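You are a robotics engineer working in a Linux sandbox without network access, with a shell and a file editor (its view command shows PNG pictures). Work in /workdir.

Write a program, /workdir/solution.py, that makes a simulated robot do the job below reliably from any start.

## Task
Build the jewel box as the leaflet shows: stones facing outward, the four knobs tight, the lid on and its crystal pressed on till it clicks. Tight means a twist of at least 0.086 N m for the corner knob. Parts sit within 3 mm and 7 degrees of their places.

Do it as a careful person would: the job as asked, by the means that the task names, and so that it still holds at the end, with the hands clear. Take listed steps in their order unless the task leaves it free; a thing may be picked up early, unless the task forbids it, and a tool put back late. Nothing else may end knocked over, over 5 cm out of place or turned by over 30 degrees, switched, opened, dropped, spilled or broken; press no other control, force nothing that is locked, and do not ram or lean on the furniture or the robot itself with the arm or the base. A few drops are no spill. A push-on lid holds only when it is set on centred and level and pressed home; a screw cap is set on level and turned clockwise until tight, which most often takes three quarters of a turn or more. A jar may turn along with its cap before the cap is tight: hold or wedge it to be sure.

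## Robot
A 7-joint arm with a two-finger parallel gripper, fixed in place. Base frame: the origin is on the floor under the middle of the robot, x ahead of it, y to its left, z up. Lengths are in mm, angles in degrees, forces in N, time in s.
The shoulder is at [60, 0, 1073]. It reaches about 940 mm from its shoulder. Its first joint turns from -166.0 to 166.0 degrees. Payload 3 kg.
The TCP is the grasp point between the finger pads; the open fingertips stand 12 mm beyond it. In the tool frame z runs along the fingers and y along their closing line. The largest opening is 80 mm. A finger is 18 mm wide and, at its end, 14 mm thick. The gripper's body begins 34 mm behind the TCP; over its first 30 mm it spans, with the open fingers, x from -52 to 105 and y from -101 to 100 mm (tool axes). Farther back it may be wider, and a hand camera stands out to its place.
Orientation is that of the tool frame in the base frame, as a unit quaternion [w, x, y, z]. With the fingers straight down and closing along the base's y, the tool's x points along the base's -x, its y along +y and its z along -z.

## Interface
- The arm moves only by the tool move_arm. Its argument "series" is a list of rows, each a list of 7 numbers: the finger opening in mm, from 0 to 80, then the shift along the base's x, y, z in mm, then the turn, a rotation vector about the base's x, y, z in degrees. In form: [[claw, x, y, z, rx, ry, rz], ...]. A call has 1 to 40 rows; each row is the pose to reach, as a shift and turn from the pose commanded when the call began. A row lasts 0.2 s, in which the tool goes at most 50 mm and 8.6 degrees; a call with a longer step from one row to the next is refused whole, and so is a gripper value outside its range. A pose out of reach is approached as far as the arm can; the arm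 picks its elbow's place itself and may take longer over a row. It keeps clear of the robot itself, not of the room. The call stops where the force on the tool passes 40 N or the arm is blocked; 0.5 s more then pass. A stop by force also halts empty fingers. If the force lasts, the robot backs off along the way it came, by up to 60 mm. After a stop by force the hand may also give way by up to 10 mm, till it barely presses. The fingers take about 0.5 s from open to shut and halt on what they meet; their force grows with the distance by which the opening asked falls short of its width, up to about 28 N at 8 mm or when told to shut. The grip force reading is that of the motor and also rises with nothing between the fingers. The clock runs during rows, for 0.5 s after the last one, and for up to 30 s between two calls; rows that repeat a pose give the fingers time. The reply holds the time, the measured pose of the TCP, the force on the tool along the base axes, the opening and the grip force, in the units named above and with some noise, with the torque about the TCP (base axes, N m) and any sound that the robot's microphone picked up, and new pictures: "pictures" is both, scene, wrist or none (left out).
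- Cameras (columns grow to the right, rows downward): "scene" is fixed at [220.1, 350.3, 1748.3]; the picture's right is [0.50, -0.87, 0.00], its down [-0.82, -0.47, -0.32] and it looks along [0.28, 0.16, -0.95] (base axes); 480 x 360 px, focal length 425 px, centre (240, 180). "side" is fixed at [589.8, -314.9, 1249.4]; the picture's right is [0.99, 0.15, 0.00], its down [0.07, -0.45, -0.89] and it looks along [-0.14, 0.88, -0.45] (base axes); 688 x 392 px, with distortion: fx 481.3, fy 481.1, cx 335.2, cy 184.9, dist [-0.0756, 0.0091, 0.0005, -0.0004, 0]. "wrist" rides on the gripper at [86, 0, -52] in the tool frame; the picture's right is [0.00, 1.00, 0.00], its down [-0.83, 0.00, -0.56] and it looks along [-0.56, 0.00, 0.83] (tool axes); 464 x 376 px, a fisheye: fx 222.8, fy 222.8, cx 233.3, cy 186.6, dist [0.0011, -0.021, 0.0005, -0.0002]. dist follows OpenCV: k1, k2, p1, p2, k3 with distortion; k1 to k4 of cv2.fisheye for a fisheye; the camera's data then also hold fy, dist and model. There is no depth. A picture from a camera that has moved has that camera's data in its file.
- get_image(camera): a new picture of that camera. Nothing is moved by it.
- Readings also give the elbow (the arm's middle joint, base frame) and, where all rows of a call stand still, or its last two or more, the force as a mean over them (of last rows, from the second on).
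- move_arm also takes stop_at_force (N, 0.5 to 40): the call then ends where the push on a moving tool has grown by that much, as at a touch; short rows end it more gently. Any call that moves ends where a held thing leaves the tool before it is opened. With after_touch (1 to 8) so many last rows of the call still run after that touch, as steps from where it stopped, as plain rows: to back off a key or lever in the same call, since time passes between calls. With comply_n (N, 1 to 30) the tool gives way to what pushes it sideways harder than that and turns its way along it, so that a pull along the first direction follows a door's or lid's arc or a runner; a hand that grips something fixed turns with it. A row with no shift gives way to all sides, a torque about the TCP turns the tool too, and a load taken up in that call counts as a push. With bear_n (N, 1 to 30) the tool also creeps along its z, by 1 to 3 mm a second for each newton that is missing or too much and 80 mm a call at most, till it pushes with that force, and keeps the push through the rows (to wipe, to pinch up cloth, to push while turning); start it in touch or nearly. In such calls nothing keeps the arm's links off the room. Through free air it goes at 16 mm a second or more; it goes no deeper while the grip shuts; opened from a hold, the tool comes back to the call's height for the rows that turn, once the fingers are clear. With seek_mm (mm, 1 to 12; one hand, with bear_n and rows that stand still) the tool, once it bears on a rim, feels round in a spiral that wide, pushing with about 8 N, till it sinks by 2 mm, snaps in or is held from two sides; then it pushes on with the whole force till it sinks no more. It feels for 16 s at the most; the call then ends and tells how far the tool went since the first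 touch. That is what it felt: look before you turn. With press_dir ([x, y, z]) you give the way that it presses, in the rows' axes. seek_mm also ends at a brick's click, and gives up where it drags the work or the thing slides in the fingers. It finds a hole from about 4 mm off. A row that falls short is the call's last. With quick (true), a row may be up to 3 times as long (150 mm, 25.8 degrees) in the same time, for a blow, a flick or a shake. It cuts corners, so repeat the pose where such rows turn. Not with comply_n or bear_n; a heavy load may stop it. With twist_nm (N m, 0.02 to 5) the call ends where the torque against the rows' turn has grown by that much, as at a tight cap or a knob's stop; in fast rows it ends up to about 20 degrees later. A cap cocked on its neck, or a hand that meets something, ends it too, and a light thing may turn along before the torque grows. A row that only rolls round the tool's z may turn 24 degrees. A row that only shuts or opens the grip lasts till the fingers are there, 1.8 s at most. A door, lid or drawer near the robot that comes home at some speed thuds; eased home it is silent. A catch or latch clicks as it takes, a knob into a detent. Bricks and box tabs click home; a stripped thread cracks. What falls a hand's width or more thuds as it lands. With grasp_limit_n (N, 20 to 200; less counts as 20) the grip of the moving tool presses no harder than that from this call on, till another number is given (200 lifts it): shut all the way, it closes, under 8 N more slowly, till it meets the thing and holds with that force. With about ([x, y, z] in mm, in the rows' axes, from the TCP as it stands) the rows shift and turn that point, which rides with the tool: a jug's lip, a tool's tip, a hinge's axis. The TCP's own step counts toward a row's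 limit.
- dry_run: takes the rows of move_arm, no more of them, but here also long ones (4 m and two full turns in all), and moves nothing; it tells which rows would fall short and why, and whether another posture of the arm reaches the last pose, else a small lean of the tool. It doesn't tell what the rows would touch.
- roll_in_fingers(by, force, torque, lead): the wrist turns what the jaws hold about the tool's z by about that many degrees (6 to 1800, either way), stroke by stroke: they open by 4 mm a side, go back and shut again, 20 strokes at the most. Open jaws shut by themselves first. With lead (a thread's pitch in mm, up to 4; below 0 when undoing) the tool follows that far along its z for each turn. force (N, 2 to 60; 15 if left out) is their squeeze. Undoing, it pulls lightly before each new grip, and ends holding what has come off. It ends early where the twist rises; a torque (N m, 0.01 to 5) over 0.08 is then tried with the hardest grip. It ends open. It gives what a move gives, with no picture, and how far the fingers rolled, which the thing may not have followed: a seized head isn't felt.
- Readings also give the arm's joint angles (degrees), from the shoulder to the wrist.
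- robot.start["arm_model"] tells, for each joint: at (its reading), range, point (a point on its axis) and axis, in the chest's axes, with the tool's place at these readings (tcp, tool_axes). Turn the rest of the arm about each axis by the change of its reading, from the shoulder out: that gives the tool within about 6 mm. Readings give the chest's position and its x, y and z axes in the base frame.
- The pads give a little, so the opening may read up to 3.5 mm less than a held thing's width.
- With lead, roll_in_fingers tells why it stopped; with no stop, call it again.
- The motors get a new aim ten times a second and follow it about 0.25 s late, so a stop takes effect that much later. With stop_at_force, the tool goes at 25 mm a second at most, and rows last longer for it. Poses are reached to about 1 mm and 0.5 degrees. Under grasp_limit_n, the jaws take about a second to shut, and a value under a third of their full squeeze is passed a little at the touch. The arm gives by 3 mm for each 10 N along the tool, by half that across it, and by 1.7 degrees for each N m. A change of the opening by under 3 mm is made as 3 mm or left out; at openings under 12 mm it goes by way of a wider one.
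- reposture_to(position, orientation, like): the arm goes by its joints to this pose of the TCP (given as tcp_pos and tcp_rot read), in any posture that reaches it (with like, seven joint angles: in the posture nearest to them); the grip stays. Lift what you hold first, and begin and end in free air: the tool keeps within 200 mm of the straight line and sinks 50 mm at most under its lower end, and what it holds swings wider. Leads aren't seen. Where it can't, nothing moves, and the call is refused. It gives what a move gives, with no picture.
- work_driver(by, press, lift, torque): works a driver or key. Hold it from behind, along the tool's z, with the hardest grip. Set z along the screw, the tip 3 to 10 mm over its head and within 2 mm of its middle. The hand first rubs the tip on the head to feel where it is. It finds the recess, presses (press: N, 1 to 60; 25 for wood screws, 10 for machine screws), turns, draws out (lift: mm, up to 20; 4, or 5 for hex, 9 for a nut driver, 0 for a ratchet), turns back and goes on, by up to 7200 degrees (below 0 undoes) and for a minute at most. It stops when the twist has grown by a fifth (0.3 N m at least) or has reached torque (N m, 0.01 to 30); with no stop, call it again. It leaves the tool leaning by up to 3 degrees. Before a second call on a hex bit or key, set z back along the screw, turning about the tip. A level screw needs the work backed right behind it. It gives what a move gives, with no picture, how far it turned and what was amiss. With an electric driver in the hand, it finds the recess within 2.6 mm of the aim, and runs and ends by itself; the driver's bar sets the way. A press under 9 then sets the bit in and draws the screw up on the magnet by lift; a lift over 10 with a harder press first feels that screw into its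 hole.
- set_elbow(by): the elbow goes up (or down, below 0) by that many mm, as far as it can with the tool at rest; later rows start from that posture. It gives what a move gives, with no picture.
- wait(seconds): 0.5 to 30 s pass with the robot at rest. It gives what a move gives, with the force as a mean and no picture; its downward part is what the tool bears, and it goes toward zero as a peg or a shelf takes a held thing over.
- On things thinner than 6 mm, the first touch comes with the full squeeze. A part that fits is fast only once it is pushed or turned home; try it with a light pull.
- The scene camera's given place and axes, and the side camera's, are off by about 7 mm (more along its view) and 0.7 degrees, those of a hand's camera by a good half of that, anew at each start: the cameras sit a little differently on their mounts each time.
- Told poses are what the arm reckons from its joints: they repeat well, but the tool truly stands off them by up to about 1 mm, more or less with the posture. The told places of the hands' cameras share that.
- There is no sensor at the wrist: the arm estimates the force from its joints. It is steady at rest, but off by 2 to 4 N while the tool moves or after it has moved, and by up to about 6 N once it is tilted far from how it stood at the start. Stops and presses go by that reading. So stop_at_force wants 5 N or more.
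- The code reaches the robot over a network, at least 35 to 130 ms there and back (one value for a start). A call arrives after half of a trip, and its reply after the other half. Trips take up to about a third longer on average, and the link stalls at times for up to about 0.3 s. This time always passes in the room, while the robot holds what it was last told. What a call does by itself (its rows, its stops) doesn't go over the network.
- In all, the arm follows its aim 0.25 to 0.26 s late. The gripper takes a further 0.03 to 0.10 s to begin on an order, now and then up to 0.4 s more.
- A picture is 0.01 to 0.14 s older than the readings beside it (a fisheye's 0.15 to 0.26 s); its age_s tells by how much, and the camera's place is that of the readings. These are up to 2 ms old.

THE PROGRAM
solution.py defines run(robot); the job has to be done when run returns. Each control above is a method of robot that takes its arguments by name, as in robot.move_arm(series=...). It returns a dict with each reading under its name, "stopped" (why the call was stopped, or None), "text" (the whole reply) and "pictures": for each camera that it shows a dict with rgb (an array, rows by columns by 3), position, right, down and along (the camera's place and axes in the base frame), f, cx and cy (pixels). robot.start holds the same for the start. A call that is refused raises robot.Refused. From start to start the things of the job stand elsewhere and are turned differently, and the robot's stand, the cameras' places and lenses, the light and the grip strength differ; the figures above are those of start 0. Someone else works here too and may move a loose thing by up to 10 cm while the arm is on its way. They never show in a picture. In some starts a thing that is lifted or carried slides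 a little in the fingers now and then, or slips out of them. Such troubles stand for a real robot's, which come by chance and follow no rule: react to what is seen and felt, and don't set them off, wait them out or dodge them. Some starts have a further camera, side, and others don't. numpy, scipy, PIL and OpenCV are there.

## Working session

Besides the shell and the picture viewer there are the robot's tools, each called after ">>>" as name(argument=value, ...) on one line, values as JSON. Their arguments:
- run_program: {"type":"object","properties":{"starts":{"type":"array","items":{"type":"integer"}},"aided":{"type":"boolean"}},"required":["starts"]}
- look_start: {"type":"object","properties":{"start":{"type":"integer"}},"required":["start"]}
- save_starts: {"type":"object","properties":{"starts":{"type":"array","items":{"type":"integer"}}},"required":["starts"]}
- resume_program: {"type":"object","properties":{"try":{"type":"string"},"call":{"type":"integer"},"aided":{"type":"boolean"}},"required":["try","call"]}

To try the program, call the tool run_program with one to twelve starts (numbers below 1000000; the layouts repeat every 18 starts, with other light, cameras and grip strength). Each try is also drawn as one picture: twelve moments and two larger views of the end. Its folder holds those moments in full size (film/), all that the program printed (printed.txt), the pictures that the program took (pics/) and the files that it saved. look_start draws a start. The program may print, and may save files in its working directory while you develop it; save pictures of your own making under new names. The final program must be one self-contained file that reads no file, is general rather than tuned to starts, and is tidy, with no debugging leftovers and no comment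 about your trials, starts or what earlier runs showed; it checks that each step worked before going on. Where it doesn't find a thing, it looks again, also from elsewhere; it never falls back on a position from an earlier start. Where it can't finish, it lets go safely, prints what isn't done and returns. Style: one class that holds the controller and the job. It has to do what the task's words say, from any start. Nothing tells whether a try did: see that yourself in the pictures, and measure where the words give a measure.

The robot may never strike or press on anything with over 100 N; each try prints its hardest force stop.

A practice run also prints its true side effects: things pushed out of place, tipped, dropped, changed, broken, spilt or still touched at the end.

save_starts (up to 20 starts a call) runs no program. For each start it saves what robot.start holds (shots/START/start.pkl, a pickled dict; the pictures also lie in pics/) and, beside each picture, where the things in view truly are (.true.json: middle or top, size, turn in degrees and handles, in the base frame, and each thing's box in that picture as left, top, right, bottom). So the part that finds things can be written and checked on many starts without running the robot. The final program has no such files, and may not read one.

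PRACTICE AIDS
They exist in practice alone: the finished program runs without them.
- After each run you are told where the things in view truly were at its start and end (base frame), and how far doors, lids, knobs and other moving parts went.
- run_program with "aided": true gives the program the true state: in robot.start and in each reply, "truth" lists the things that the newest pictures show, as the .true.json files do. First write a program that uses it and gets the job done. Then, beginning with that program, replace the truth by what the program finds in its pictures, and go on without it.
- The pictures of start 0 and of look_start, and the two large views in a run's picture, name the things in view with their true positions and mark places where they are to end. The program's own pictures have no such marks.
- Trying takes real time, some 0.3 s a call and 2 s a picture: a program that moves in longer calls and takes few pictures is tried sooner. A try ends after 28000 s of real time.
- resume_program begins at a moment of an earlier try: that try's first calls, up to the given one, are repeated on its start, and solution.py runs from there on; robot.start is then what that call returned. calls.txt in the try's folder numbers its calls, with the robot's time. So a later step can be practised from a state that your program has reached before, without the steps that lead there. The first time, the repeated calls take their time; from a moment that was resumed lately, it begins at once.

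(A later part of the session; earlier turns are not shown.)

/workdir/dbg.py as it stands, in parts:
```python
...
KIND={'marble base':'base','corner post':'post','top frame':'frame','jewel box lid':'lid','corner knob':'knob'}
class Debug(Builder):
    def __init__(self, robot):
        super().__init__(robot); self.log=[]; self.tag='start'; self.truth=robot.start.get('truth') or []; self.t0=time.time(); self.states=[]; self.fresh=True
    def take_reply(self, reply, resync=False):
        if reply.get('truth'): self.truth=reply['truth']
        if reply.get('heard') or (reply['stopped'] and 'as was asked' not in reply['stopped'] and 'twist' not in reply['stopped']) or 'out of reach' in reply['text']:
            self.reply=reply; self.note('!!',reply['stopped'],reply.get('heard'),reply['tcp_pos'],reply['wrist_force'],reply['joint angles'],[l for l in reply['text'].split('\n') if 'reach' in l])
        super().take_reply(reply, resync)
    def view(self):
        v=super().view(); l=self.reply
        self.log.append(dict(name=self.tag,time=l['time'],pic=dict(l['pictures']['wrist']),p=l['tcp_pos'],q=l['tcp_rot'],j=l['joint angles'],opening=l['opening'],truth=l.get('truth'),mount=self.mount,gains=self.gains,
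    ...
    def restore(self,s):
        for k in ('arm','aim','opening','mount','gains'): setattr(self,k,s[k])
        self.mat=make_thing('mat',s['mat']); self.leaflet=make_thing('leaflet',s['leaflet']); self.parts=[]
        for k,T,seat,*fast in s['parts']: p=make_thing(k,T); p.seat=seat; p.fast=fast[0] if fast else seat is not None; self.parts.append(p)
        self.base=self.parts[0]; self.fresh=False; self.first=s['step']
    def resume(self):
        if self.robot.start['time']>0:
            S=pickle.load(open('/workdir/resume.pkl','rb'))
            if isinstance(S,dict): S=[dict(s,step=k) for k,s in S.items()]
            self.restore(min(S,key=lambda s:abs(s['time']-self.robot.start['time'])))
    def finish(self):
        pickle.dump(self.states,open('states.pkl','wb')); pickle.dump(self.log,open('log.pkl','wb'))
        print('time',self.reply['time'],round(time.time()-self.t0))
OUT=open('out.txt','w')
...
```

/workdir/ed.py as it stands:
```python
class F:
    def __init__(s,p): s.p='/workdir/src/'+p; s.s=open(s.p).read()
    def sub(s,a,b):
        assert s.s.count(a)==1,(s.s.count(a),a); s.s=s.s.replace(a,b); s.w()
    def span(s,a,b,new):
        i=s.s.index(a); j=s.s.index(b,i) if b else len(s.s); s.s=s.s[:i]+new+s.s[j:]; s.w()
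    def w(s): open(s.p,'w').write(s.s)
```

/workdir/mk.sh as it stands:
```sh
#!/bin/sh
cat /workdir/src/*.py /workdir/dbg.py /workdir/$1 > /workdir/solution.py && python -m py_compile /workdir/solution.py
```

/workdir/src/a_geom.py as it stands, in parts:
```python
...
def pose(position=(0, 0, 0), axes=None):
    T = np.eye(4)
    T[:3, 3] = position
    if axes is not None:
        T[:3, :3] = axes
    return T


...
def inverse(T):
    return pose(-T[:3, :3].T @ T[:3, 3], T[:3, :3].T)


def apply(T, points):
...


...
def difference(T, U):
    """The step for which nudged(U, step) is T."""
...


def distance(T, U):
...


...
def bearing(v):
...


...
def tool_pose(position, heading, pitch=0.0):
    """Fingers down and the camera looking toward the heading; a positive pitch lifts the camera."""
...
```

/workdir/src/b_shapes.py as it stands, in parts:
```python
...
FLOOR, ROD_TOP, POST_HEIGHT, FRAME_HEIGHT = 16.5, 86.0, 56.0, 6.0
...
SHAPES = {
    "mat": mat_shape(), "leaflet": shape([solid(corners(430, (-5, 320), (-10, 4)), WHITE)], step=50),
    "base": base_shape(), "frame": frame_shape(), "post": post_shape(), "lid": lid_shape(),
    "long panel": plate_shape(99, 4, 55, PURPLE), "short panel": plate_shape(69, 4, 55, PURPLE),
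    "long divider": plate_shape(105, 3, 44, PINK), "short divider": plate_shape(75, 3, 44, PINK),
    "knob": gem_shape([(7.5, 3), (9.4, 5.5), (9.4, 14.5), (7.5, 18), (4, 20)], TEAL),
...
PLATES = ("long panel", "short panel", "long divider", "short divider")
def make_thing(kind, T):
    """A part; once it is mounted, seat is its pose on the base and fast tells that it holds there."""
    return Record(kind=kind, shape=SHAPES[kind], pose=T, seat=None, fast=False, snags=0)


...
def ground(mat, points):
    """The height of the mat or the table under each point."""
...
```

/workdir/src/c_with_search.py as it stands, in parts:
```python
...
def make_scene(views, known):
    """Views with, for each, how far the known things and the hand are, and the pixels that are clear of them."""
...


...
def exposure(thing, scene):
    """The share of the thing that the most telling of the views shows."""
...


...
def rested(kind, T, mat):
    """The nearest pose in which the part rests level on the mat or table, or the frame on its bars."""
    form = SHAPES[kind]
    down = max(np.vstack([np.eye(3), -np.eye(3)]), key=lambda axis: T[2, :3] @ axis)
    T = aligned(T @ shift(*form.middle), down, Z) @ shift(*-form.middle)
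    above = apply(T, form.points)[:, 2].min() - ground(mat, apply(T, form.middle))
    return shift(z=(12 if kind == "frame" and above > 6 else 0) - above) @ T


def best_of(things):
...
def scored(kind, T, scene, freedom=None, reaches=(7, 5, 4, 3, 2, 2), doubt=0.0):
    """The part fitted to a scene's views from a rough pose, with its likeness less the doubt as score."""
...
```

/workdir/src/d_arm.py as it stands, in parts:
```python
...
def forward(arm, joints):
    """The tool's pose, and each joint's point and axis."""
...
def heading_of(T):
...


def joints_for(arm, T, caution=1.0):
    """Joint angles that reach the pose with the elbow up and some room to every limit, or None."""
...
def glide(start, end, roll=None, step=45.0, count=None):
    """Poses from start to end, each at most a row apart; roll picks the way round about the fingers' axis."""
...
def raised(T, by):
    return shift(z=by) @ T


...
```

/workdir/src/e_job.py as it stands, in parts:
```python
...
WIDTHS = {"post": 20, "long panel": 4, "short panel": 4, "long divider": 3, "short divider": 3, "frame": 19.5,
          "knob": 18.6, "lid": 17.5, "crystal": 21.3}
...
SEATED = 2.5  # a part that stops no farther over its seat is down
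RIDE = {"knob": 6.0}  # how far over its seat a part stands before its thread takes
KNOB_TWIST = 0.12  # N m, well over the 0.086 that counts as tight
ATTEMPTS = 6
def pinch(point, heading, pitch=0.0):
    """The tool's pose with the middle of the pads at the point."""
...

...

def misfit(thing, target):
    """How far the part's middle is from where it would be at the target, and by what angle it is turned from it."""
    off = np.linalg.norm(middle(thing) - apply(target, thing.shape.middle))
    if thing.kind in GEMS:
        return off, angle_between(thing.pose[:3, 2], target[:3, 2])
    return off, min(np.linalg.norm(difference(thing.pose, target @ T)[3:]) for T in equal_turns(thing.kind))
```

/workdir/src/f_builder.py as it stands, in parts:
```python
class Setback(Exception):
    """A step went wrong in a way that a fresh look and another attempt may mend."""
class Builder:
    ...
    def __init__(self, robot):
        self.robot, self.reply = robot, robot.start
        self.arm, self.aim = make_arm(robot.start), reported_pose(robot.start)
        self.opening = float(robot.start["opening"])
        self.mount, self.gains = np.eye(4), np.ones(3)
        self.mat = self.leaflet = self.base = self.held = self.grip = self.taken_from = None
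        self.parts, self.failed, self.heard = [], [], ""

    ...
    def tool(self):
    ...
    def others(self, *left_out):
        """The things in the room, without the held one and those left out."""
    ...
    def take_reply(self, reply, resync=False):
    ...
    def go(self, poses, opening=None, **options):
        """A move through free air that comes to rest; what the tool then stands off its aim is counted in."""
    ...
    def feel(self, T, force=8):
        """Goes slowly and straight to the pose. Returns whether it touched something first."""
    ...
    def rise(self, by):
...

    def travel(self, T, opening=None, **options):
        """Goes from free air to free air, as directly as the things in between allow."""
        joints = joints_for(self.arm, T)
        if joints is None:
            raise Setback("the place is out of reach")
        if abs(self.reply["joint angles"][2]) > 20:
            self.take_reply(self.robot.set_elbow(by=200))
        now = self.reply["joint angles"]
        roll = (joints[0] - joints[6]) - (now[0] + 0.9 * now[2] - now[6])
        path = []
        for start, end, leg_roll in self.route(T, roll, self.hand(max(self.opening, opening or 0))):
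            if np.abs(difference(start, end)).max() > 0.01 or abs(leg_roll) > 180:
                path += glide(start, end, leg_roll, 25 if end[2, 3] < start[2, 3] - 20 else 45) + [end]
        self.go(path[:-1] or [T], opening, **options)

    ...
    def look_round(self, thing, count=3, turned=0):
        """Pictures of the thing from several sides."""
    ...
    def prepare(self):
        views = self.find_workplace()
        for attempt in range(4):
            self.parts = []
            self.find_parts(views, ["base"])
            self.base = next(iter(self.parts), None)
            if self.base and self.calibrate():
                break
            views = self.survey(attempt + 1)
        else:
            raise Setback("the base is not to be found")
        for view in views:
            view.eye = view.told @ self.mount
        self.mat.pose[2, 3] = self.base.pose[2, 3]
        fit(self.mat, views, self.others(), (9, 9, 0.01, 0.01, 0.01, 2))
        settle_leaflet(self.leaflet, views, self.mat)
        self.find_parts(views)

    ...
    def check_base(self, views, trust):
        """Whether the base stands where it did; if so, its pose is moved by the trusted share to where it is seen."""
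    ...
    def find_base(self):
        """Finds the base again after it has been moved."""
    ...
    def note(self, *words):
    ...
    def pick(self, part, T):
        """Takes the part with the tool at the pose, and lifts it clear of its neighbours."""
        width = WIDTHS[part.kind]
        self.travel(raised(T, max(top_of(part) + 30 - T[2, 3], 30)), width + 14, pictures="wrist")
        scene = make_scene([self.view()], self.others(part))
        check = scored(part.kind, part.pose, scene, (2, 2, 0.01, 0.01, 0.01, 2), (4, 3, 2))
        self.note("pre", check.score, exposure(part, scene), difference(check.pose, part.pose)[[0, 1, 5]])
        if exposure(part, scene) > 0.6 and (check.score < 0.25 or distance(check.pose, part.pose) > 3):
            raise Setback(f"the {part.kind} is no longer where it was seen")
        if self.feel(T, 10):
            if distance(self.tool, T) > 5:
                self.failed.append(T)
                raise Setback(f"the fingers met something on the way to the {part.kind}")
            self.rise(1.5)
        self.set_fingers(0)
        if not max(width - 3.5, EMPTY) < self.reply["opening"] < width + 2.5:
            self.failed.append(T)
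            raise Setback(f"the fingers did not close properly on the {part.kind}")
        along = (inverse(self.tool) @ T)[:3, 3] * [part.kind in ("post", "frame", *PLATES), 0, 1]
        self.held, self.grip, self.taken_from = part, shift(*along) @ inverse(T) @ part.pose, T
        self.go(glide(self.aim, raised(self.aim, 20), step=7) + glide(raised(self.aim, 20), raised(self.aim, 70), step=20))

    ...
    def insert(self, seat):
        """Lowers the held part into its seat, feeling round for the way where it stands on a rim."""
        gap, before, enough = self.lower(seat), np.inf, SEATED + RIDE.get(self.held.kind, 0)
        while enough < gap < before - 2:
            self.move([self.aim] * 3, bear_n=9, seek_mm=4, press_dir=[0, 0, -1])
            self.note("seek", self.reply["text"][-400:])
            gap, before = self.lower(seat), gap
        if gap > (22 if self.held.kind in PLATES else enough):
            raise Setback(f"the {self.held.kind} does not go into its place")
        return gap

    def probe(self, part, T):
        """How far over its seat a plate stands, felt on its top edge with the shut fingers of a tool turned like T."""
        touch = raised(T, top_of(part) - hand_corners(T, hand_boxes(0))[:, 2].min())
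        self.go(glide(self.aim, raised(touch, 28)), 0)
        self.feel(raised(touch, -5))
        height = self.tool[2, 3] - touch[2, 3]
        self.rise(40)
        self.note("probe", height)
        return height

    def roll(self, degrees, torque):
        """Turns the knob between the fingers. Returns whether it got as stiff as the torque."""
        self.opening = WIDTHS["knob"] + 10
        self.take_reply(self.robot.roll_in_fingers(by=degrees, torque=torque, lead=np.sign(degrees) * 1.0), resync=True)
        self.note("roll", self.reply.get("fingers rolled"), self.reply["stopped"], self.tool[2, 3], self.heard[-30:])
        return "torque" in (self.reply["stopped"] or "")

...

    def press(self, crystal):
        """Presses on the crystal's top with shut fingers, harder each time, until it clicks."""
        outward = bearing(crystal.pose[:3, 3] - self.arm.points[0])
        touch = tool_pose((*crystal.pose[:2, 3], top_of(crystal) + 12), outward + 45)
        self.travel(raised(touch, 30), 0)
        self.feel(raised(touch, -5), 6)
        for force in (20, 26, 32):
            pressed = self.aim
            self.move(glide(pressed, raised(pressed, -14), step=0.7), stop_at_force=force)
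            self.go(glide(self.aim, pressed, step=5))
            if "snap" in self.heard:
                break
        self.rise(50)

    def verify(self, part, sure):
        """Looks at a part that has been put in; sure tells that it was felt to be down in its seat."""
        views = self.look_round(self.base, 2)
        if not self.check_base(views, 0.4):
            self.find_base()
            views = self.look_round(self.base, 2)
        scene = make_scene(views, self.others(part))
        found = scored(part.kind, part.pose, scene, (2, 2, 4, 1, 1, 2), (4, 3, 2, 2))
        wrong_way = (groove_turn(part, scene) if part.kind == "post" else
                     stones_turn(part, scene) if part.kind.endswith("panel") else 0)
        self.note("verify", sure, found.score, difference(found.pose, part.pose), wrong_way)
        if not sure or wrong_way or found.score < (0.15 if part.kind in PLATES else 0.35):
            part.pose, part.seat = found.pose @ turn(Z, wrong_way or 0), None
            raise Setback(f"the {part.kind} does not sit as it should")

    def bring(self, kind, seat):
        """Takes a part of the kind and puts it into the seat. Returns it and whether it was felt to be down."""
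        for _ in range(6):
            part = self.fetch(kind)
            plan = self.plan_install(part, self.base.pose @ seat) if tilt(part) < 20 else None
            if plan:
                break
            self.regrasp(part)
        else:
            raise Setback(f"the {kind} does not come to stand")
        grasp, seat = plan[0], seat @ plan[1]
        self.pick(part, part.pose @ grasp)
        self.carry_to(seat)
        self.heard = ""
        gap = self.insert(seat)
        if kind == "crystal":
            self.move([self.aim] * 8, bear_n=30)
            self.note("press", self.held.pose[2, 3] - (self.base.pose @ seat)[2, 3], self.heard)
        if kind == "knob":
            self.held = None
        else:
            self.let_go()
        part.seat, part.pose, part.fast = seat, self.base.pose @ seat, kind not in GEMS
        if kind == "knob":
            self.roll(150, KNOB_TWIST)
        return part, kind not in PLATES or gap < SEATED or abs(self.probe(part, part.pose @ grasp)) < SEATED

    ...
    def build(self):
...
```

View /workdir/v/a.png

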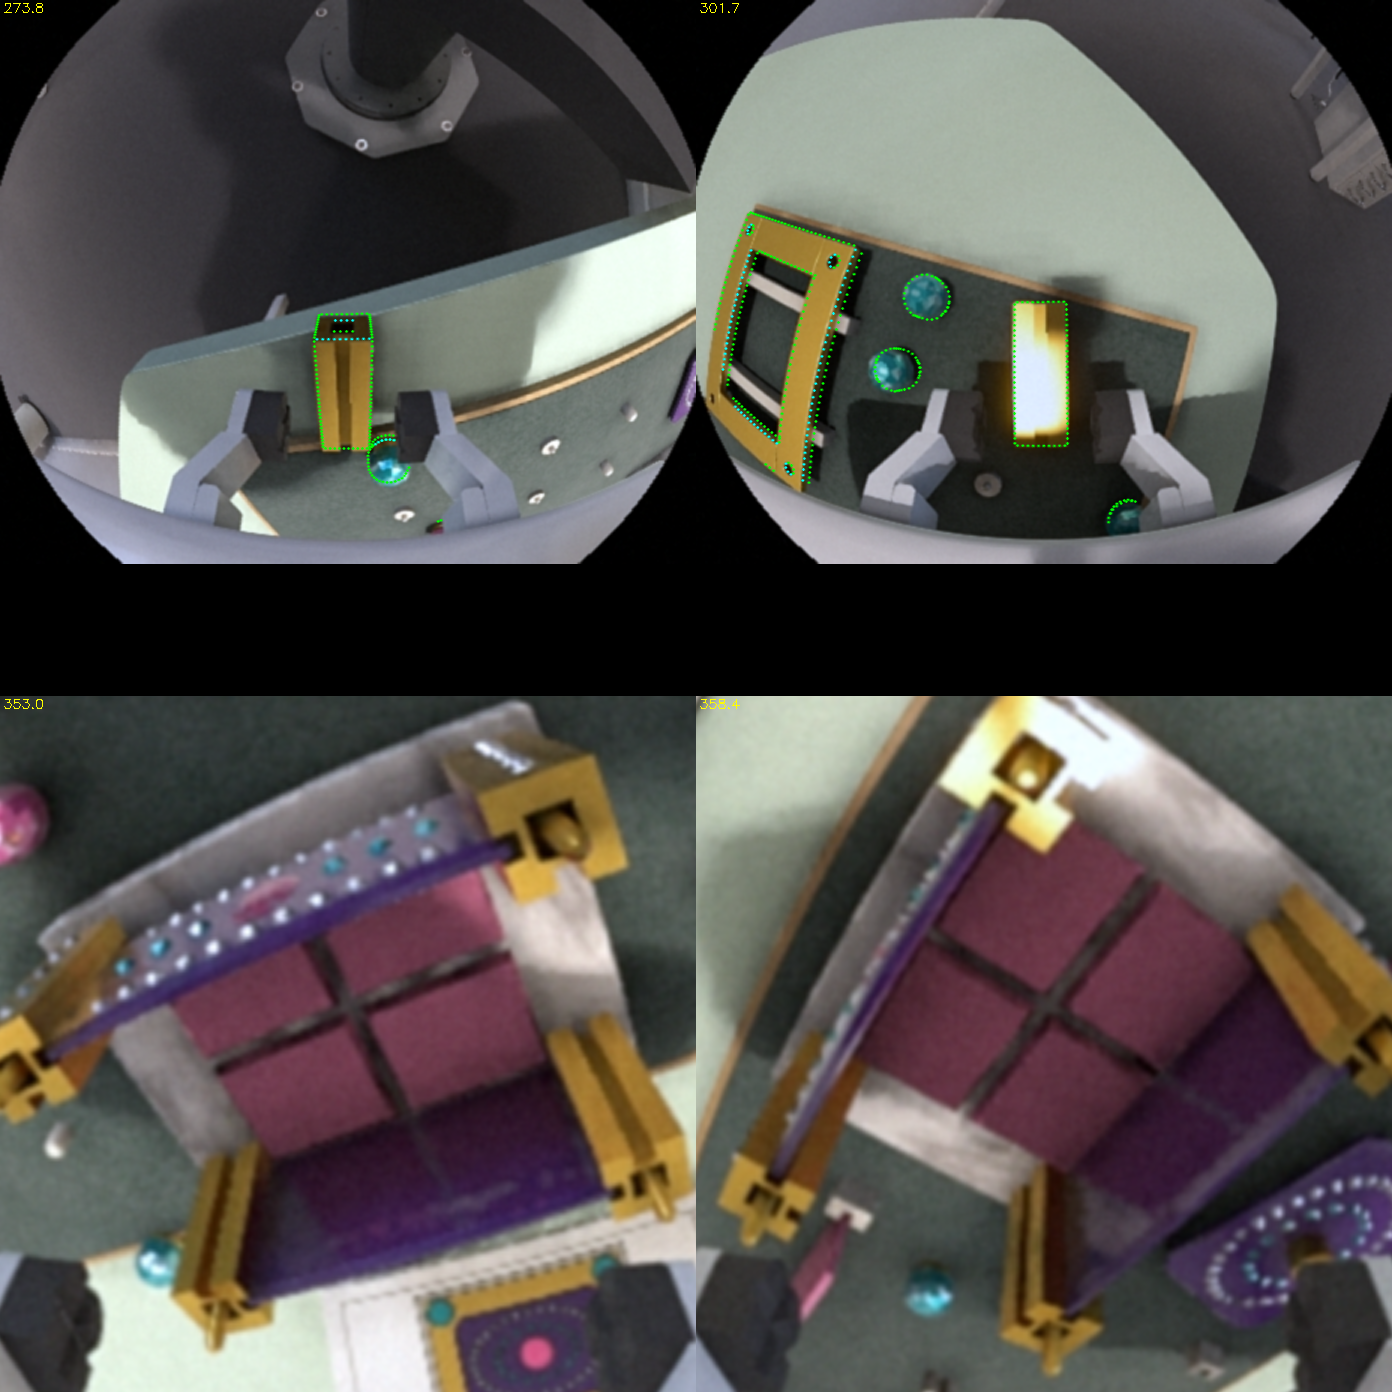

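```bash
cd /workdir && cat > e1.py <<'E'
from ed import F
f=F('f_builder.py')
f.sub('''        self.mat = self.leaflet = self.base = self.held = self.grip = self.taken_from = None
''','''        self.mat = self.leaflet = self.base = self.held = self.grip = self.taken_from = self.missed = None
''')
f.sub('''        if exposure(part, scene) > 0.6 and (check.score < 0.25 or distance(check.pose, part.pose) > 3):
            raise Setback(f"the {part.kind} is no longer where it was seen")
''','''        confirmed = self.missed is not None and distance(self.missed, part.pose) < 3
        if not confirmed and exposure(part, scene) > 0.6 and (check.score < 0.2 or distance(check.pose, part.pose) > 3):
            self.missed = part.pose
            raise Setback(f"the {part.kind} is no longer where it was seen")
''')
f.sub('''        if gap > (22 if self.held.kind in PLATES else enough):
            raise''','''        off = difference(self.held.pose, self.base.pose @ seat)
        if not -4 < gap < (22 if self.held.kind in PLATES else enough) or np.hypot(*off[:2]) > 5.5:
            raise''')
f.sub('''        while enough < gap < before - 2:
''','''        while enough < gap < before - 2 and distance(raised(self.base.pose @ seat, gap), self.held.pose) < 5.5:
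''')
f.span('''    def roll(self, degrees, torque):''','''    def press(self, crystal):''','''    def roll(self, knob, degrees, torque):
        """Turns the knob between the fingers. Returns whether it got as stiff as the torque."""
        self.opening = WIDTHS["knob"] + 10
        self.take_reply(self.robot.roll_in_fingers(by=degrees, torque=torque, lead=np.sign(degrees) * PITCH), resync=True)
        knob.turned += self.reply["fingers rolled"]
        self.note("roll", self.reply.get("fingers rolled"), self.reply["stopped"], self.tool[2, 3], self.heard[-30:])
        return "torque" in (self.reply["stopped"] or "")

    def tighten(self, knob):
        """Screws down a knob that sits on its rod until the twist shows it tight, twice over."""
        heading = bearing(knob.pose[:3, 3] - self.arm.points[0]) + 45
        for _ in range(5):
            grip = pinch(apply(knob.pose, (0, 0, 12 + max(RIDE["knob"] - PITCH * knob.turned / 360, 0))), heading)
            if distance(self.aim, grip) > 8:
                self.travel(raised(grip, 40), WIDTHS["knob"] + 12)
                self.feel(grip)
            if self.roll(knob, 1800, KNOB_TWIST) and self.roll(knob, 90, KNOB_TWIST):
                self.rise(40)
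                if self.probe(knob, tool_pose(apply(knob.pose, (0, 0, 30)), heading_of(self.aim))) < SEATED:
                    knob.fast = True
                    return
                self.go(glide(self.aim, raised(grip, 40)), WIDTHS["knob"] + 12)
                self.feel(pinch(grip[:3, 3], heading_of(self.aim)))
                self.roll(knob, -400, 2 * KNOB_TWIST)
        self.rise(40)
        self.verify(knob, True)
        raise Setback("the knob does not get tight")

''')
f.span('''        views = self.look_round(self.base, 2)
        if not self.check_base(views, 0.4):''','''    def bring(self''','''        for count in (2, 4):
            views = self.look_round(self.base, count)
            if not self.check_base(views, 0.4):
                self.find_base()
                views = self.look_round(self.base, count)
            found = scored(part.kind, part.pose, make_scene(views, self.others(part)), (2, 2, 4, 1, 1, 2), (4, 3, 2, 2))
            self.note("verify", sure, found.score, difference(found.pose, part.pose))
            if sure and found.score > 0.35:
                return
        part.pose, part.seat = found.pose, None
        raise Setback(f"the {part.kind} does not sit as it should")

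''')
f.sub('''            self.roll(150, KNOB_TWIST)
''','''            part.turned = 0
            self.roll(part, 150, KNOB_TWIST)
''')
f.sub('''        """How far over its seat a plate stands, felt on its top edge with the shut fingers of a tool turned like T."""''',
'''        """How far over its seat a part stands, felt on its top with the shut fingers of a tool placed like T."""''')
f.sub('''        if abs(self.reply["joint angles"][2]) > 20:
            self.take_reply(self.robot.set_elbow(by=200))
''','''        if abs(self.reply["joint angles"][2]) > 30:
            self.lift_elbow()
''')
f.sub('''    def travel(self, T, opening=None, **options):''','''    def lift_elbow(self):
        """Brings an elbow that has drifted aside back up."""
        joints = joints_for(self.arm, self.tool, 0)
        if joints is not None:
            by = forward(self.arm, joints)[1][3, 2] - forward(self.arm, np.array(self.reply["joint angles"]))[1][3, 2]
            self.note("elbow", by, self.reply["joint angles"], self.reply["elbow"])
            self.take_reply(self.robot.set_elbow(by=0.9 * by))
            self.note("elbow'", self.reply["joint angles"], self.reply["elbow"], self.reply["text"][-100:])

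    def travel(self, T, opening=None, **options):''')
f.sub('''            self.base = next(iter(self.parts), None)
''','''            self.base = self.mat.base = next(iter(self.parts), None)
''')
e=F('e_job.py')
e.sub('''KNOB_TWIST =''','''PITCH = 1.0  # of the knobs' thread
KNOB_TWIST =''')
e.span('''

def misfit(''',None,'')
b=F('b_shapes.py')
b.sub('''    return Record(kind=kind, shape=SHAPES[kind], pose=T, seat=None, fast=False, snags=0)''','''    return Record(kind=kind, shape=SHAPES[kind], pose=T, seat=None, fast=False, snags=0, turned=0, base=None)''')
c=F('c_with_search.py')
c.sub('''    above = apply(T, form.points)[:, 2].min() - ground(mat, apply(T, form.middle))
''','''    above = apply(T, form.points)[:, 2].min() - ground(mat, apply(T, form.middle))
    if kind != "base" and mat.base and (np.abs(apply(inverse(mat.base.pose) @ T, form.middle)[:2]) < (68, 53)).all():
        above -= FLOOR + 6 * (np.abs(apply(inverse(mat.base.pose) @ T, form.middle)[:2]) < (46, 38)).all()
''')
E
python e1.py && tail -c 300 src/e_job.py && python - <<'E'
import pickle
s=open('/workdir/dbg.py').read()
s=s.replace("self.base=self.parts[0]; self.fresh","self.base=self.mat.base=self.parts[0]; self.fresh")
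s=s.replace("or 'out of reach' in reply['text']:","or 'out of reach' in reply['text'] and not self.quiet:")
s=s.replace("class Debug(Builder):\n","class Debug(Builder):\n    quiet=False\n")
open('/workdir/dbg.py','w').write(s)
open('/workdir/x6.py','w').write('''
class Quick(Debug):
    def tighten(self, knob):
        knob.fast=True; self.rise(50); knob.seat=raised(knob.seat,0.9); knob.pose=raised(knob.pose,5)
def run(robot):
    b=Quick(robot)
    try: b.resume(); b.build()
    except Exception: traceback.print_exc(file=OUT); print('CRASH')
    b.finish()
''')
E
sh mk.sh x6.py; cat runs/016_start1/calls.txt | grep roll | head -3; (for i in $(seq 1 40); do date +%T; ps -eo pid,pcpu,rss,args --sort=-pcpu | head -8 | cut -c1-120; sleep 30; done > top.log 2>&1 &)
```

```text
post.pose @ shift(z=POST_HEIGHT) @ turn(unit(X + Y), 180)


def equal_turns(kind):
    """Turns about its own upright axis after which a part is the same."""
    step = 45 if kind in GEMS else 360 if kind == "post" or "panel" in kind else 180
    return [turn(Z, yaw) for yaw in range(0, 360, step)]
342 961.5 s roll_in_fingers
345 1023.4 s roll_in_fingers
348 1100.1 s roll_in_fingers
```

>>> run_program(starts=[2,7,8,13,16,17], aided=true)

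```text
start 2: the program ran to its end; ended at 983 s after 329 calls; force stops 0; side effects: none; picture: runs/017_start2/film.png
truly, at the start (base frame, mm): marble base middle [321.0, 473.0, 791.0], turned -44.0 degrees; corner post middle [468.0, 114.0, 776.0], turned -144.0 degrees; corner post middle [440.0, 316.0, 776.0], turned -111.0 degrees; corner post middle [473.0, 405.0, 776.0], turned -141.0 degrees; corner post middle [460.0, 165.0, 776.0], turned 49.0 degrees; long panel middle [84.0, 465.0, 776.0], turned -44.0 degrees; short panel middle [50.0, 624.0, 776.0], turned -44.0 degrees; long panel middle [147.0, 530.0, 776.0], turned -44.0 degrees; short panel middle [112.0, 688.0, 776.0], turned -44.0 degrees; long divider middle [209.0, 595.0, 770.0], turned -44.0 degrees; short divider middle [-13.0, 559.0, 770.0], turned -44.0 degrees; jewel box lid middle [212.0, 324.0, 762.0], turned 46.0 degrees; top frame middle [528.0, 272.0, 763.0], turned -44.0 degrees; corner knob middle [255.0, 208.0, 749.0], turned -42.0 degrees; corner knob middle [472.0, 462.0, 749.0], turned 150.0 degrees; corner knob middle [319.0, 151.0, 749.0], turned -40.0 degrees
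truly, at the end (base frame, mm): marble base middle [321.0, 473.0, 791.0], turned -44.0 degrees; corner post middle [333.0, 404.0, 793.0], turned 46.0 degrees; corner post middle [309.0, 541.0, 793.0], turned -134.0 degrees; corner post middle [390.0, 463.0, 793.0], turned 136.0 degrees; corner post middle [252.0, 482.0, 793.0], turned -44.0 degrees; long panel middle [350.0, 502.0, 793.0], turned 136.0 degrees; short panel middle [280.0, 512.0, 793.0], turned -134.0 degrees; long panel middle [292.0, 443.0, 793.0], turned -44.0 degrees; short panel middle [360.0, 433.0, 793.0], turned 46.0 degrees; long divider middle [209.0, 594.0, 770.0], turned -44.0 degrees; short divider middle [-13.0, 559.0, 770.0], turned -44.0 degrees; jewel box lid middle [212.0, 324.0, 762.0], turned 46.0 degrees; top frame middle [528.0, 272.0, 763.0], turned -44.0 degrees; corner knob middle [255.0, 208.0, 749.0], turned -42.0 degrees; corner knob middle [472.0, 462.0, 749.0], turned 150.0 degrees; corner knob middle [319.0, 151.0, 749.0], turned -40.0 degrees
Setback: the short panel does not sit as it should.
Setback: no short panel is to be found.
Setback: no short panel is to be found.
Setback: no short panel is to be found.
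Setback: no short panel is to be found.
Setback: no short panel is to be found.
Not done: short panel, long divider, short divider, frame, knob, knob, knob, knob, lid, crystal.
time 982.8 1038

start 7: the program ran to its end; ended at 677 s after 233 calls; force stops 0; side effects: none; picture: runs/017_start7/film.png
truly, at the start (base frame, mm): marble base middle [378.0, 626.0, 791.0], turned -45.0 degrees; corner post middle [516.0, 560.0, 776.0], turned -153.0 degrees; corner post middle [603.0, 261.0, 768.0], turned -87.0 degrees; corner post middle [191.0, 644.0, 776.0], turned 125.0 degrees; corner post middle [667.0, 505.0, 750.0], turned 85.0 degrees; long panel middle [141.0, 622.0, 776.0], turned -45.0 degrees; short panel middle [109.0, 781.0, 776.0], turned -45.0 degrees; long panel middle [205.0, 686.0, 776.0], turned -45.0 degrees; short panel middle [173.0, 845.0, 776.0], turned -45.0 degrees; long divider middle [269.0, 750.0, 770.0], turned -45.0 degrees; short divider middle [46.0, 718.0, 770.0], turned -45.0 degrees; jewel box lid middle [99.0, 585.0, 760.0], turned -46.0 degrees; top frame middle [582.0, 422.0, 763.0], turned -45.0 degrees; corner knob middle [507.0, 278.0, 758.0], turned 86.0 degrees; corner knob middle [431.0, 235.0, 750.0], turned -20.0 degrees; corner knob middle [285.0, 674.0, 758.0], turned -156.0 degrees
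truly, at the end (base frame, mm): marble base middle [380.0, 628.0, 791.0], turned -45.0 degrees; corner post middle [448.0, 617.0, 793.0], turned 133.0 degrees; corner post middle [390.0, 559.0, 793.0], turned 45.0 degrees; corner post middle [369.0, 696.0, 793.0], turned -137.0 degrees; corner post middle [311.0, 638.0, 793.0], turned -43.0 degrees; long panel middle [352.0, 651.0, 772.0], turned -44.0 degrees; short panel middle [109.0, 781.0, 776.0], turned -45.0 degrees; long panel middle [351.0, 598.0, 793.0], turned -45.0 degrees; short panel middle [173.0, 845.0, 776.0], turned -45.0 degrees; long divider middle [268.0, 750.0, 770.0], turned -45.0 degrees; short divider middle [46.0, 718.0, 770.0], turned -45.0 degrees; jewel box lid middle [98.0, 585.0, 760.0], turned -45.0 degrees; top frame middle [582.0, 422.0, 763.0], turned -45.0 degrees; corner knob middle [507.0, 278.0, 758.0], turned 86.0 degrees; corner knob middle [431.0, 235.0, 750.0], turned -20.0 degrees; corner knob middle [285.0, 674.0, 758.0], turned -156.0 degrees
Setback: the long panel does not sit as it should.
Setback: the long panel does not sit as it should.
Setback: the fingers did not close properly on the long panel.
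Setback: the fingers did not close properly on the long panel.
Setback: the fingers did not close properly on the long panel.
Setback: the fingers did not close properly on the long panel.
Not done: long panel, short panel, short panel, long divider, short divider, frame, knob, knob, knob, knob, lid, crystal.
time 676.5 838

start 8: the program ran to its end; ended at 820 s after 271 calls; force stops 0; side effects: none; picture: runs/017_start8/film.png
truly, at the start (base frame, mm): marble base middle [343.0, 449.0, 791.0], turned -45.0 degrees; corner post middle [339.0, 246.0, 776.0], turned 23.0 degrees; corner post middle [451.0, 349.0, 776.0], turned 73.0 degrees; corner post middle [404.0, 194.0, 776.0], turned 148.0 degrees; corner post middle [307.0, 365.0, 776.0], turned -14.0 degrees; long panel middle [106.0, 446.0, 776.0], turned -45.0 degrees; short panel middle [75.0, 605.0, 776.0], turned -45.0 degrees; long panel middle [170.0, 510.0, 776.0], turned -45.0 degrees; short panel middle [138.0, 669.0, 776.0], turned -45.0 degrees; long divider middle [234.0, 573.0, 770.0], turned -45.0 degrees; short divider middle [11.0, 542.0, 770.0], turned -45.0 degrees; jewel box lid middle [341.0, 125.0, 759.0], turned 129.0 degrees; top frame middle [547.0, 246.0, 763.0], turned -45.0 degrees; corner knob middle [105.0, 368.0, 750.0], turned 93.0 degrees; corner knob middle [229.0, 231.0, 749.0], turned 157.0 degrees; corner knob middle [560.0, 73.0, 749.0], turned 56.0 degrees
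truly, at the end (base frame, mm): marble base middle [343.0, 450.0, 791.0], turned -45.0 degrees; corner post middle [274.0, 460.0, 793.0], turned -44.0 degrees; corner post middle [332.0, 519.0, 793.0], turned -135.0 degrees; corner post middle [354.0, 381.0, 793.0], turned 45.0 degrees; corner post middle [412.0, 439.0, 793.0], turned 135.0 degrees; long panel middle [371.0, 479.0, 793.0], turned 135.0 degrees; short panel middle [75.0, 605.0, 776.0], turned -45.0 degrees; long panel middle [315.0, 420.0, 793.0], turned -45.0 degrees; short panel middle [138.0, 669.0, 776.0], turned -45.0 degrees; long divider middle [234.0, 573.0, 770.0], turned -45.0 degrees; short divider middle [11.0, 542.0, 770.0], turned -45.0 degrees; jewel box lid middle [340.0, 125.0, 759.0], turned 129.0 degrees; top frame middle [547.0, 246.0, 763.0], turned -45.0 degrees; corner knob middle [105.0, 368.0, 750.0], turned 93.0 degrees; corner knob middle [229.0, 231.0, 749.0], turned 157.0 degrees; corner knob middle [560.0, 73.0, 749.0], turned 56.0 degrees
Setback: the post slipped out of the fingers.
Setback: the post slipped out of the fingers.
Setback: the long panel does not sit as it should.
Setback: there is no way to take the long panel.
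Setback: there is no way to take the long panel.
Setback: there is no way to take the long panel.
Setback: there is no way to take the long panel.
Setback: there is no way to take the long panel.
Not done: long panel, short panel, short panel, long divider, short divider, frame, knob, knob, knob, knob, lid, crystal.
time 820.5 853

start 13: the program ran to its end; ended at 1674 s after 584 calls; force stops 0; side effects: none; picture: runs/017_start13/film.png
truly, at the start (base frame, mm): marble base middle [307.0, 555.0, 791.0], turned -45.0 degrees; corner post middle [153.0, 526.0, 776.0], turned 125.0 degrees; corner post middle [403.0, 608.0, 750.0], turned 89.0 degrees; corner post middle [276.0, 712.0, 768.0], turned -18.0 degrees; corner post middle [278.0, 402.0, 776.0], turned -53.0 degrees; long panel middle [71.0, 552.0, 776.0], turned -45.0 degrees; short panel middle [39.0, 711.0, 776.0], turned -45.0 degrees; long panel middle [134.0, 615.0, 776.0], turned -45.0 degrees; short panel middle [102.0, 774.0, 776.0], turned -45.0 degrees; long divider middle [198.0, 679.0, 770.0], turned -45.0 degrees; short divider middle [-25.0, 647.0, 770.0], turned -45.0 degrees; jewel box lid middle [382.0, 204.0, 762.0], turned 40.0 degrees; top frame middle [511.0, 352.0, 763.0], turned -45.0 degrees; corner knob middle [131.0, 477.0, 758.0], turned -146.0 degrees; corner knob middle [201.0, 617.0, 758.0], turned -91.0 degrees; corner knob middle [286.0, 258.0, 750.0], turned -116.0 degrees
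truly, at the end (base frame, mm): marble base middle [307.0, 554.0, 791.0], turned -45.0 degrees; corner post middle [296.0, 623.0, 793.0], turned -135.0 degrees; corner post middle [318.0, 486.0, 793.0], turned 43.0 degrees; corner post middle [238.0, 565.0, 793.0], turned -43.0 degrees; corner post middle [376.0, 544.0, 793.0], turned 140.0 degrees; long panel middle [335.0, 583.0, 793.0], turned 135.0 degrees; short panel middle [267.0, 594.0, 793.0], turned 45.0 degrees; long panel middle [278.0, 525.0, 793.0], turned -45.0 degrees; short panel middle [347.0, 514.0, 793.0], turned 45.0 degrees; long divider middle [307.0, 554.0, 787.0], turned -45.0 degrees; short divider middle [307.0, 554.0, 787.0], turned -135.0 degrees; jewel box lid middle [307.0, 556.0, 836.0], turned -45.0 degrees; top frame middle [307.0, 555.0, 824.0], turned -45.0 degrees; corner knob middle [376.0, 544.0, 841.0], turned 64.0 degrees; corner knob middle [238.0, 565.0, 841.0], turned -46.0 degrees; corner knob middle [296.0, 623.0, 841.0], turned -132.0 degrees
Setback: the post slipped out of the fingers.
Setback: the short panel does not sit as it should.
Setback: the short panel does not sit as it should.
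Setback: the short panel does not sit as it should.
Setback: the fingers did not close properly on the knob.
Setback: the fingers did not close properly on the knob.
Setback: the fingers did not close properly on the knob.
Setback: the lid slipped out of the fingers.
The jewel box is built.
time 1674.1 2023

start 16: the program ran to its end; ended at 893 s after 317 calls; force stops 0; side effects: none; picture: runs/017_start16/film.png
truly, at the start (base frame, mm): marble base middle [404.0, 458.0, 791.0], turned -40.0 degrees; corner post middle [560.0, 149.0, 776.0], turned 36.0 degrees; corner post middle [235.0, 426.0, 776.0], turned 45.0 degrees; corner post middle [488.0, 381.0, 776.0], turned -91.0 degrees; corner post middle [330.0, 593.0, 776.0], turned 69.0 degrees; long panel middle [168.0, 434.0, 776.0], turned -40.0 degrees; short panel middle [122.0, 589.0, 776.0], turned -40.0 degrees; long panel middle [226.0, 503.0, 776.0], turned -40.0 degrees; short panel middle [180.0, 658.0, 776.0], turned -40.0 degrees; long divider middle [284.0, 571.0, 770.0], turned -40.0 degrees; short divider middle [65.0, 520.0, 770.0], turned -40.0 degrees; jewel box lid middle [321.0, 372.0, 762.0], turned 131.0 degrees; top frame middle [624.0, 273.0, 763.0], turned -40.0 degrees; corner knob middle [574.0, 399.0, 758.0], turned -135.0 degrees; corner knob middle [593.0, 186.0, 758.0], turned 58.0 degrees; corner knob middle [712.0, 234.0, 750.0], turned 74.0 degrees
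truly, at the end (base frame, mm): marble base middle [404.0, 458.0, 791.0], turned -40.0 degrees; corner post middle [421.0, 391.0, 793.0], turned 50.0 degrees; corner post middle [336.0, 463.0, 793.0], turned -39.0 degrees; corner post middle [474.0, 454.0, 793.0], turned 140.0 degrees; corner post middle [388.0, 526.0, 793.0], turned -130.0 degrees; long panel middle [430.0, 490.0, 793.0], turned 140.0 degrees; short panel middle [362.0, 494.0, 793.0], turned -130.0 degrees; long panel middle [379.0, 427.0, 793.0], turned -40.0 degrees; short panel middle [448.0, 423.0, 793.0], turned 50.0 degrees; long divider middle [405.0, 458.0, 787.0], turned -40.0 degrees; short divider middle [404.0, 458.0, 787.0], turned -130.0 degrees; jewel box lid middle [405.0, 459.0, 836.0], turned 140.0 degrees; top frame middle [405.0, 459.0, 824.0], turned -40.0 degrees; corner knob middle [335.0, 462.0, 841.0], turned 171.0 degrees; corner knob middle [421.0, 391.0, 841.0], turned -45.0 degrees; corner knob middle [388.0, 525.0, 841.0], turned -118.0 degrees
The jewel box is built.
time 892.5 1242

start 17: the program ran to its end; ended at 973 s after 346 calls; force stops 0; side effects: none; picture: runs/017_start17/film.png
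truly, at the start (base frame, mm): marble base middle [343.0, 520.0, 791.0], turned -45.0 degrees; corner post middle [518.0, 473.0, 768.0], turned 176.0 degrees; corner post middle [83.0, 491.0, 776.0], turned -121.0 degrees; corner post middle [485.0, 430.0, 776.0], turned 15.0 degrees; corner post middle [283.0, 646.0, 776.0], turned 140.0 degrees; long panel middle [106.0, 516.0, 776.0], turned -45.0 degrees; short panel middle [74.0, 675.0, 776.0], turned -45.0 degrees; long panel middle [170.0, 580.0, 776.0], turned -45.0 degrees; short panel middle [138.0, 739.0, 776.0], turned -45.0 degrees; long divider middle [233.0, 644.0, 770.0], turned -45.0 degrees; short divider middle [10.0, 612.0, 770.0], turned -45.0 degrees; jewel box lid middle [174.0, 371.0, 761.0], turned 162.0 degrees; top frame middle [547.0, 316.0, 763.0], turned -45.0 degrees; corner knob middle [299.0, 401.0, 758.0], turned 117.0 degrees; corner knob middle [500.0, 522.0, 751.0], turned 62.0 degrees; corner knob middle [483.0, 265.0, 758.0], turned -96.0 degrees
truly, at the end (base frame, mm): marble base middle [343.0, 520.0, 791.0], turned -45.0 degrees; corner post middle [274.0, 531.0, 793.0], turned -45.0 degrees; corner post middle [352.0, 451.0, 793.0], turned 45.0 degrees; corner post middle [332.0, 588.0, 793.0], turned -135.0 degrees; corner post middle [411.0, 509.0, 793.0], turned 135.0 degrees; long panel middle [371.0, 549.0, 793.0], turned 134.0 degrees; short panel middle [302.0, 559.0, 793.0], turned -135.0 degrees; long panel middle [313.0, 491.0, 793.0], turned -46.0 degrees; short panel middle [381.0, 480.0, 793.0], turned 45.0 degrees; long divider middle [342.0, 520.0, 787.0], turned -46.0 degrees; short divider middle [342.0, 520.0, 787.0], turned -135.0 degrees; jewel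 box lid middle [342.0, 521.0, 836.0], turned 135.0 degrees; top frame middle [343.0, 520.0, 824.0], turned -45.0 degrees; corner knob middle [411.0, 509.0, 841.0], turned -37.0 degrees; corner knob middle [353.0, 451.0, 841.0], turned -54.0 degrees; corner knob middle [274.0, 531.0, 841.0], turned 157.0 degrees
The jewel box is built.
time 972.9 1349
```

```bash
cd /workdir; sed -n '10,18p;100,108p;280,288p' top.log; for d in runs/017*; do echo $d $(stat -c %y $d/out.txt | cut -c12-19); done; grep -h -A1 'elbow ' runs/017_start16/out.txt | head -8 | cut -c1-200; for s in 2 7 8; do echo "--- $s"; grep -v 'elbow' runs/017_start$s/out.txt | grep -B7 -A7 -m1 'does not sit' | cut -c1-150; done
```

```text
23:03:13
  PID %CPU   RSS COMMAND
23:08:13
  PID %CPU   RSS COMMAND
 4896  0.3     0 [kdamond.0]
23:18:13
  PID %CPU   RSS COMMAND
 4896  0.4     0 [kdamond.0]
    1  0.2 18148 /process_api --firecracker-init --addr 0.0.0.0:2024 --max-ws-buffer-size 32768 --block-local-connection
runs/017_start13 23:36:55
runs/017_start16 23:24:12
runs/017_start17 23:25:38
runs/017_start2 23:20:28
runs/017_start7 23:17:25
runs/017_start8 23:17:24
  32 elbow 10.96 [ 89.5  26.1 -36.4 121.7  24.3  39.4 -26.5] [ 111.  198. 1328.] 
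  33 elbow' [ 81.6  23.8 -28.3 122.1  18.   38.  -22.4] [ 127.   185.9 1333. ] chest position: [-0.0, -0.1, 1073.2] | chest axes: [[1.0, 0.0, 0.0], [0.0, 1.0, 0.0], [0.0, 0.0, 1.0]] 
  37 elbow 16.59 [ 95.6  28.3 -42.7 121.5  29.5  40.7  60.1] [  95.8  207.9 1322.9] 
  38 elbow' [ 83.3  24.1 -30.1 122.2  19.4  38.   66.7] [ 124.   188.2 1332.1] chest position: [-0.0, -0.1, 1073.2] | chest axes: [[1.0, 0.0, 0.0], [0.0, 1.0, 0.0], [0.0, 0.0, 1.0]] 
--
  88 elbow 9.35 [ 74.7  26.3 -33.  121.6  23.1  38.2  49.5] [ 156.1  183.1 1325.8] 
  89 elbow' [ 69.2  24.8 -27.3 121.9  18.7  37.2  52.4] [ 166.1  172.9 1329. ] chest position: [-0.0, -0.1, 1073.2] | chest axes: [[1.0, 0.0, 0.0], [0.0, 1.0, 0.0], [0.0, 0.0, 1.0]] 
--
--- 2
--- 7
--- 8
```

```bash
cd /workdir && cat > lg.sh <<'E'
#!/bin/sh
# lg.sh run from to
grep -v 'elbow ' runs/$1/out.txt | grep -v "elbow'" | sed 's/\] [^]]*| elbow.*/]/' | awk -v a=$2 -v b=$3 '$1>=a && $1<=b' | cut -c1-${4:-135}
E
chmod +x lg.sh; grep -h SETBACK runs/017_start{2,7,8,13}/out.txt | cut -c1-70; echo; grep -B9 -A7 -m1 'does not sit' runs/017_start2/out.txt | grep -v "elbow[ ']" | cut -c1-140; echo; grep -B14 -A27 -m1 'does not sit' runs/017_start7/out.txt | grep -v "elbow[ ']" | cut -c1-140
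```

```text
 487 SETBACK the short panel does not sit as it should [321.2 472.6 87
 601 SETBACK no short panel is to be found [207.2 514.2 946.4] [ 61.5 
 694 SETBACK no short panel is to be found [206.9 514.  946.6] [ 56.4 
 789 SETBACK no short panel is to be found [207.  514.3 946.8] [ 54.5 
 884 SETBACK no short panel is to be found [207.5 514.3 947.1] [ 54.9 
 979 SETBACK no short panel is to be found [207.2 514.4 947.2] [ 50.3 
 438 SETBACK the long panel does not sit as it should [378.3 626.1 874
 579 SETBACK the long panel does not sit as it should [378.4 626.8 874
 598 SETBACK the fingers did not close properly on the long panel [316
 627 SETBACK the fingers did not close properly on the long panel [321
 647 SETBACK the fingers did not close properly on the long panel [332
 674 SETBACK the fingers did not close properly on the long panel [340
  93 SETBACK the post slipped out of the fingers [305.9 364.8 858.8] [
 120 SETBACK the post slipped out of the fingers [305.6 365.5 853.9] [
 421 SETBACK the long panel does not sit as it should [342.3 448.5 874
 655 SETBACK there is no way to take the long panel [381.3 482.6 879.3
 722 SETBACK there is no way to take the long panel [380.6 483.  880.1
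 790 SETBACK there is no way to take the long panel [375.8 487.6 880.3
 803 SETBACK there is no way to take the long panel [374.9 485.9 879.9
 818 SETBACK there is no way to take the long panel [375.1 486.6 881. 
 200 SETBACK the post slipped out of the fingers [274.4 712.  853.2] [
 710 SETBACK the short panel does not sit as it should [306.5 555.1 87
 781 SETBACK the short panel does not sit as it should [305.9 555.2 87
 843 SETBACK the short panel does not sit as it should [306.1 555.1 87
1342 SETBACK the fingers did not close properly on the knob [487.1 506
1375 SETBACK the fingers did not close properly on the knob [489.  508
1408 SETBACK the fingers did not close properly on the knob [491.1 507
1563 SETBACK the lid slipped out of the fingers [381.1 203.6 805.1] [ 

 446 pre 0.53 1.00 [ 1.1 -0.9 -1. ] 
 456 grip 21.00 0.49 0.54  TRUE [ 0.7  0.7 -1.5] yaw -0.4 tilt 0/0
 456 base 0.57 0.49 0.41 [-0.3  0.4  0.1] 
 463 lower 0.55 [ 0.1  0.3 -0.1] [-0.3  1.3  2.5]  TRUE [ 1.   0.2 -1.6] yaw -0.3 tilt 0/0
 473 base 0.55 0.45 0.44 [ 0.1 -0.3 -0.1] 
 473 verify True 0.21 [-1.3  1.3 -2.7 -0.  -0.4 -0.2] 
 487 base 0.57 0.46 0.42 [ 0.1 -0.2  0. ] 
 487 verify True 0.23 [-0.6  0.6 -1.1  0.   0.3  0.4] 
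 487 SETBACK the short panel does not sit as it should [321.2 472.6 872.6] [ 96.9  20.4 -35.1 128.9  20.   35.7  65.9] , 35.7, 65.9] | elbow
 490 == short panel:7 t 611 
 502 seen short panel False 0.32 moved 1 [ 0.8  0.2 -2.2] yaw -0.9 tilt 0/0 
 509 seen short panel False 0.32 moved 0 [ 0.8  0.2 -2.2] yaw -0.9 tilt 0/0 

 362 lower 0.36 [0.5 0.1 0.1] [-1.  -0.4  0.5]  TRUE [-0.5  1.1 -0.6] yaw -0.3 tilt 0/0
 373 base 0.77 0.64 0.46 [ 0.3 -0.  -0.1] 
 373 verify True 0.60 [ 0.4  0.4  0.3  0.6 -0.5  0.6] 
 373 == long panel:5 t 440 
 384 seen long panel True 0.84 moved 4 [-0.1 -0.1 -0.4] yaw 0.9 tilt 0/0 
 384 plan 4.02 
 390 pre 0.62 1.00 [ 0.   0.4 -0.4] 
 403 grip 8.00 0.52 0.55  TRUE [-0.3 -0.1 -0.7] yaw -0.2 tilt 0/0
 403 base 0.71 0.64 0.52 [ 0.6  0.4 -0.2] 
 410 lower 0.05 [-0.4  0.2 -0.1] [-1.6  0.1  0.2]  TRUE [-0.7 -0.1 -0.8] yaw 0.4 tilt 0/0
 423 base 0.65 0.55 0.48 [ 0.  -0.2  0.1] 
 423 verify True 0.26 [ 0.   0.  -0.5 -0.2  0.4  0.2] 
 438 base 0.68 0.57 0.52 [-0.1 -0.1 -0. ] 
 438 verify True 0.23 [-0.1 -0.1 -0.5 -0.6  0.4  0. ] 
 438 SETBACK the long panel does not sit as it should [378.3 626.1 874.2] [ 88.8  45.4 -32.3  88.3  27.7  54.7  64.9] 54.7, 64.9] | elbow: [
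 440 == long panel:5 t 521 
 451 seen long panel False 0.43 moved 1 [-0.7 -0.7 -0.9] yaw 0.3 tilt 0/0 
 459 seen long panel False 0.43 moved 0 [-0.7 -0.7 -0.9] yaw 0.3 tilt 0/0 
 459 STOCK 0 
 480 base 0.66 0.58 0.34 [-0.2  0.7  0.1] 
 480 stock ['base' 'frame' 'lid' 'short panel' 'short panel' 'long divider' 'short divider' 'knob' 'knob' 'knob' 'knob' 'crystal' 'long pane
 495 seen long panel True 0.40 moved 7 [-3.4  9.  -2.7] yaw -179.6 tilt 5/0 
 495 plan 4.24 
 500 pre 0.25 0.61 [-1.2 -1.4  2. ] 
 512 grip 0.00 0.50 0.50  TRUE [ 5.7 -5.7 -1.2] yaw -179.6 tilt 0/4
 512 base 0.70 0.62 0.45 [1.  0.6 0.1] 
 516 lower 69.69 [-0.8  0.2  0.6] [-1.2 -0.7  0.1]  TRUE [ 6.3 -6.1 -2.1] yaw -179.9 tilt 0/4
 521 !! stopped in row 3: it sank and bears again, or is held from two sides; the commanded pose is now the measured one None [409.9 651.  8
 521 seek 57.7, 48.9, 6.0, 76.8, -7.3, 55.0, -72.5] | elbow: [209.1, 251.0, 1219.1] | joints allow a turn about the tool's z of: [210.0, -15
 522 lower 48.02 [-1.2 -0.2  2.7] [0.  0.2 0. ]  TRUE [ 6.8 -6.2 -4.1] yaw -179.7 tilt 8/9
 531 !! stopped in row 3: it sank and bears again, or is held from two sides; the commanded pose is now the measured one None [416.3 646.7 8
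 531 seek 1.4, 50.3, 11.2, 79.6, -2.2, 49.0, -78.8] | elbow: [231.0, 240.0, 1213.0] | joints allow a turn about the tool's z of: [220.0, -15
 532 lower 26.12 [0.4 0.1 3.3] [-0.5 -0.9 -0.2]  TRUE [ 8.3 -6.6 -9.9] yaw 179.9 tilt 17/33
 536 !! stopped in row 3: it sank and bears again, or is held from two sides; the commanded pose is now the measured one None [417.3 646.  8
 536 seek 47.3, 51.8, 15.1, 80.6, 1.2, 46.1, -83.2] | elbow: [246.0, 233.1, 1206.1] | joints allow a turn about the tool's z of: [220.0, -14
 537 lower 15.40 [-1.5  1.7  3.3] [-2.1 -1.3  1.7]  TRUE [  7.4  -6.8 -11.6] yaw -179.9 tilt 23/42
 545 !! stopped in row 3: it sank and bears again, or is held from two sides; the commanded pose is now the measured one None [418.3 645.5 8
 545 seek 51.8, 16.1, 81.1, 1.0, 45.4, -83.5] | elbow: [249.0, 231.1, 1206.0] | joints allow a turn about the tool's z of: [220.0, -140.0] |
```

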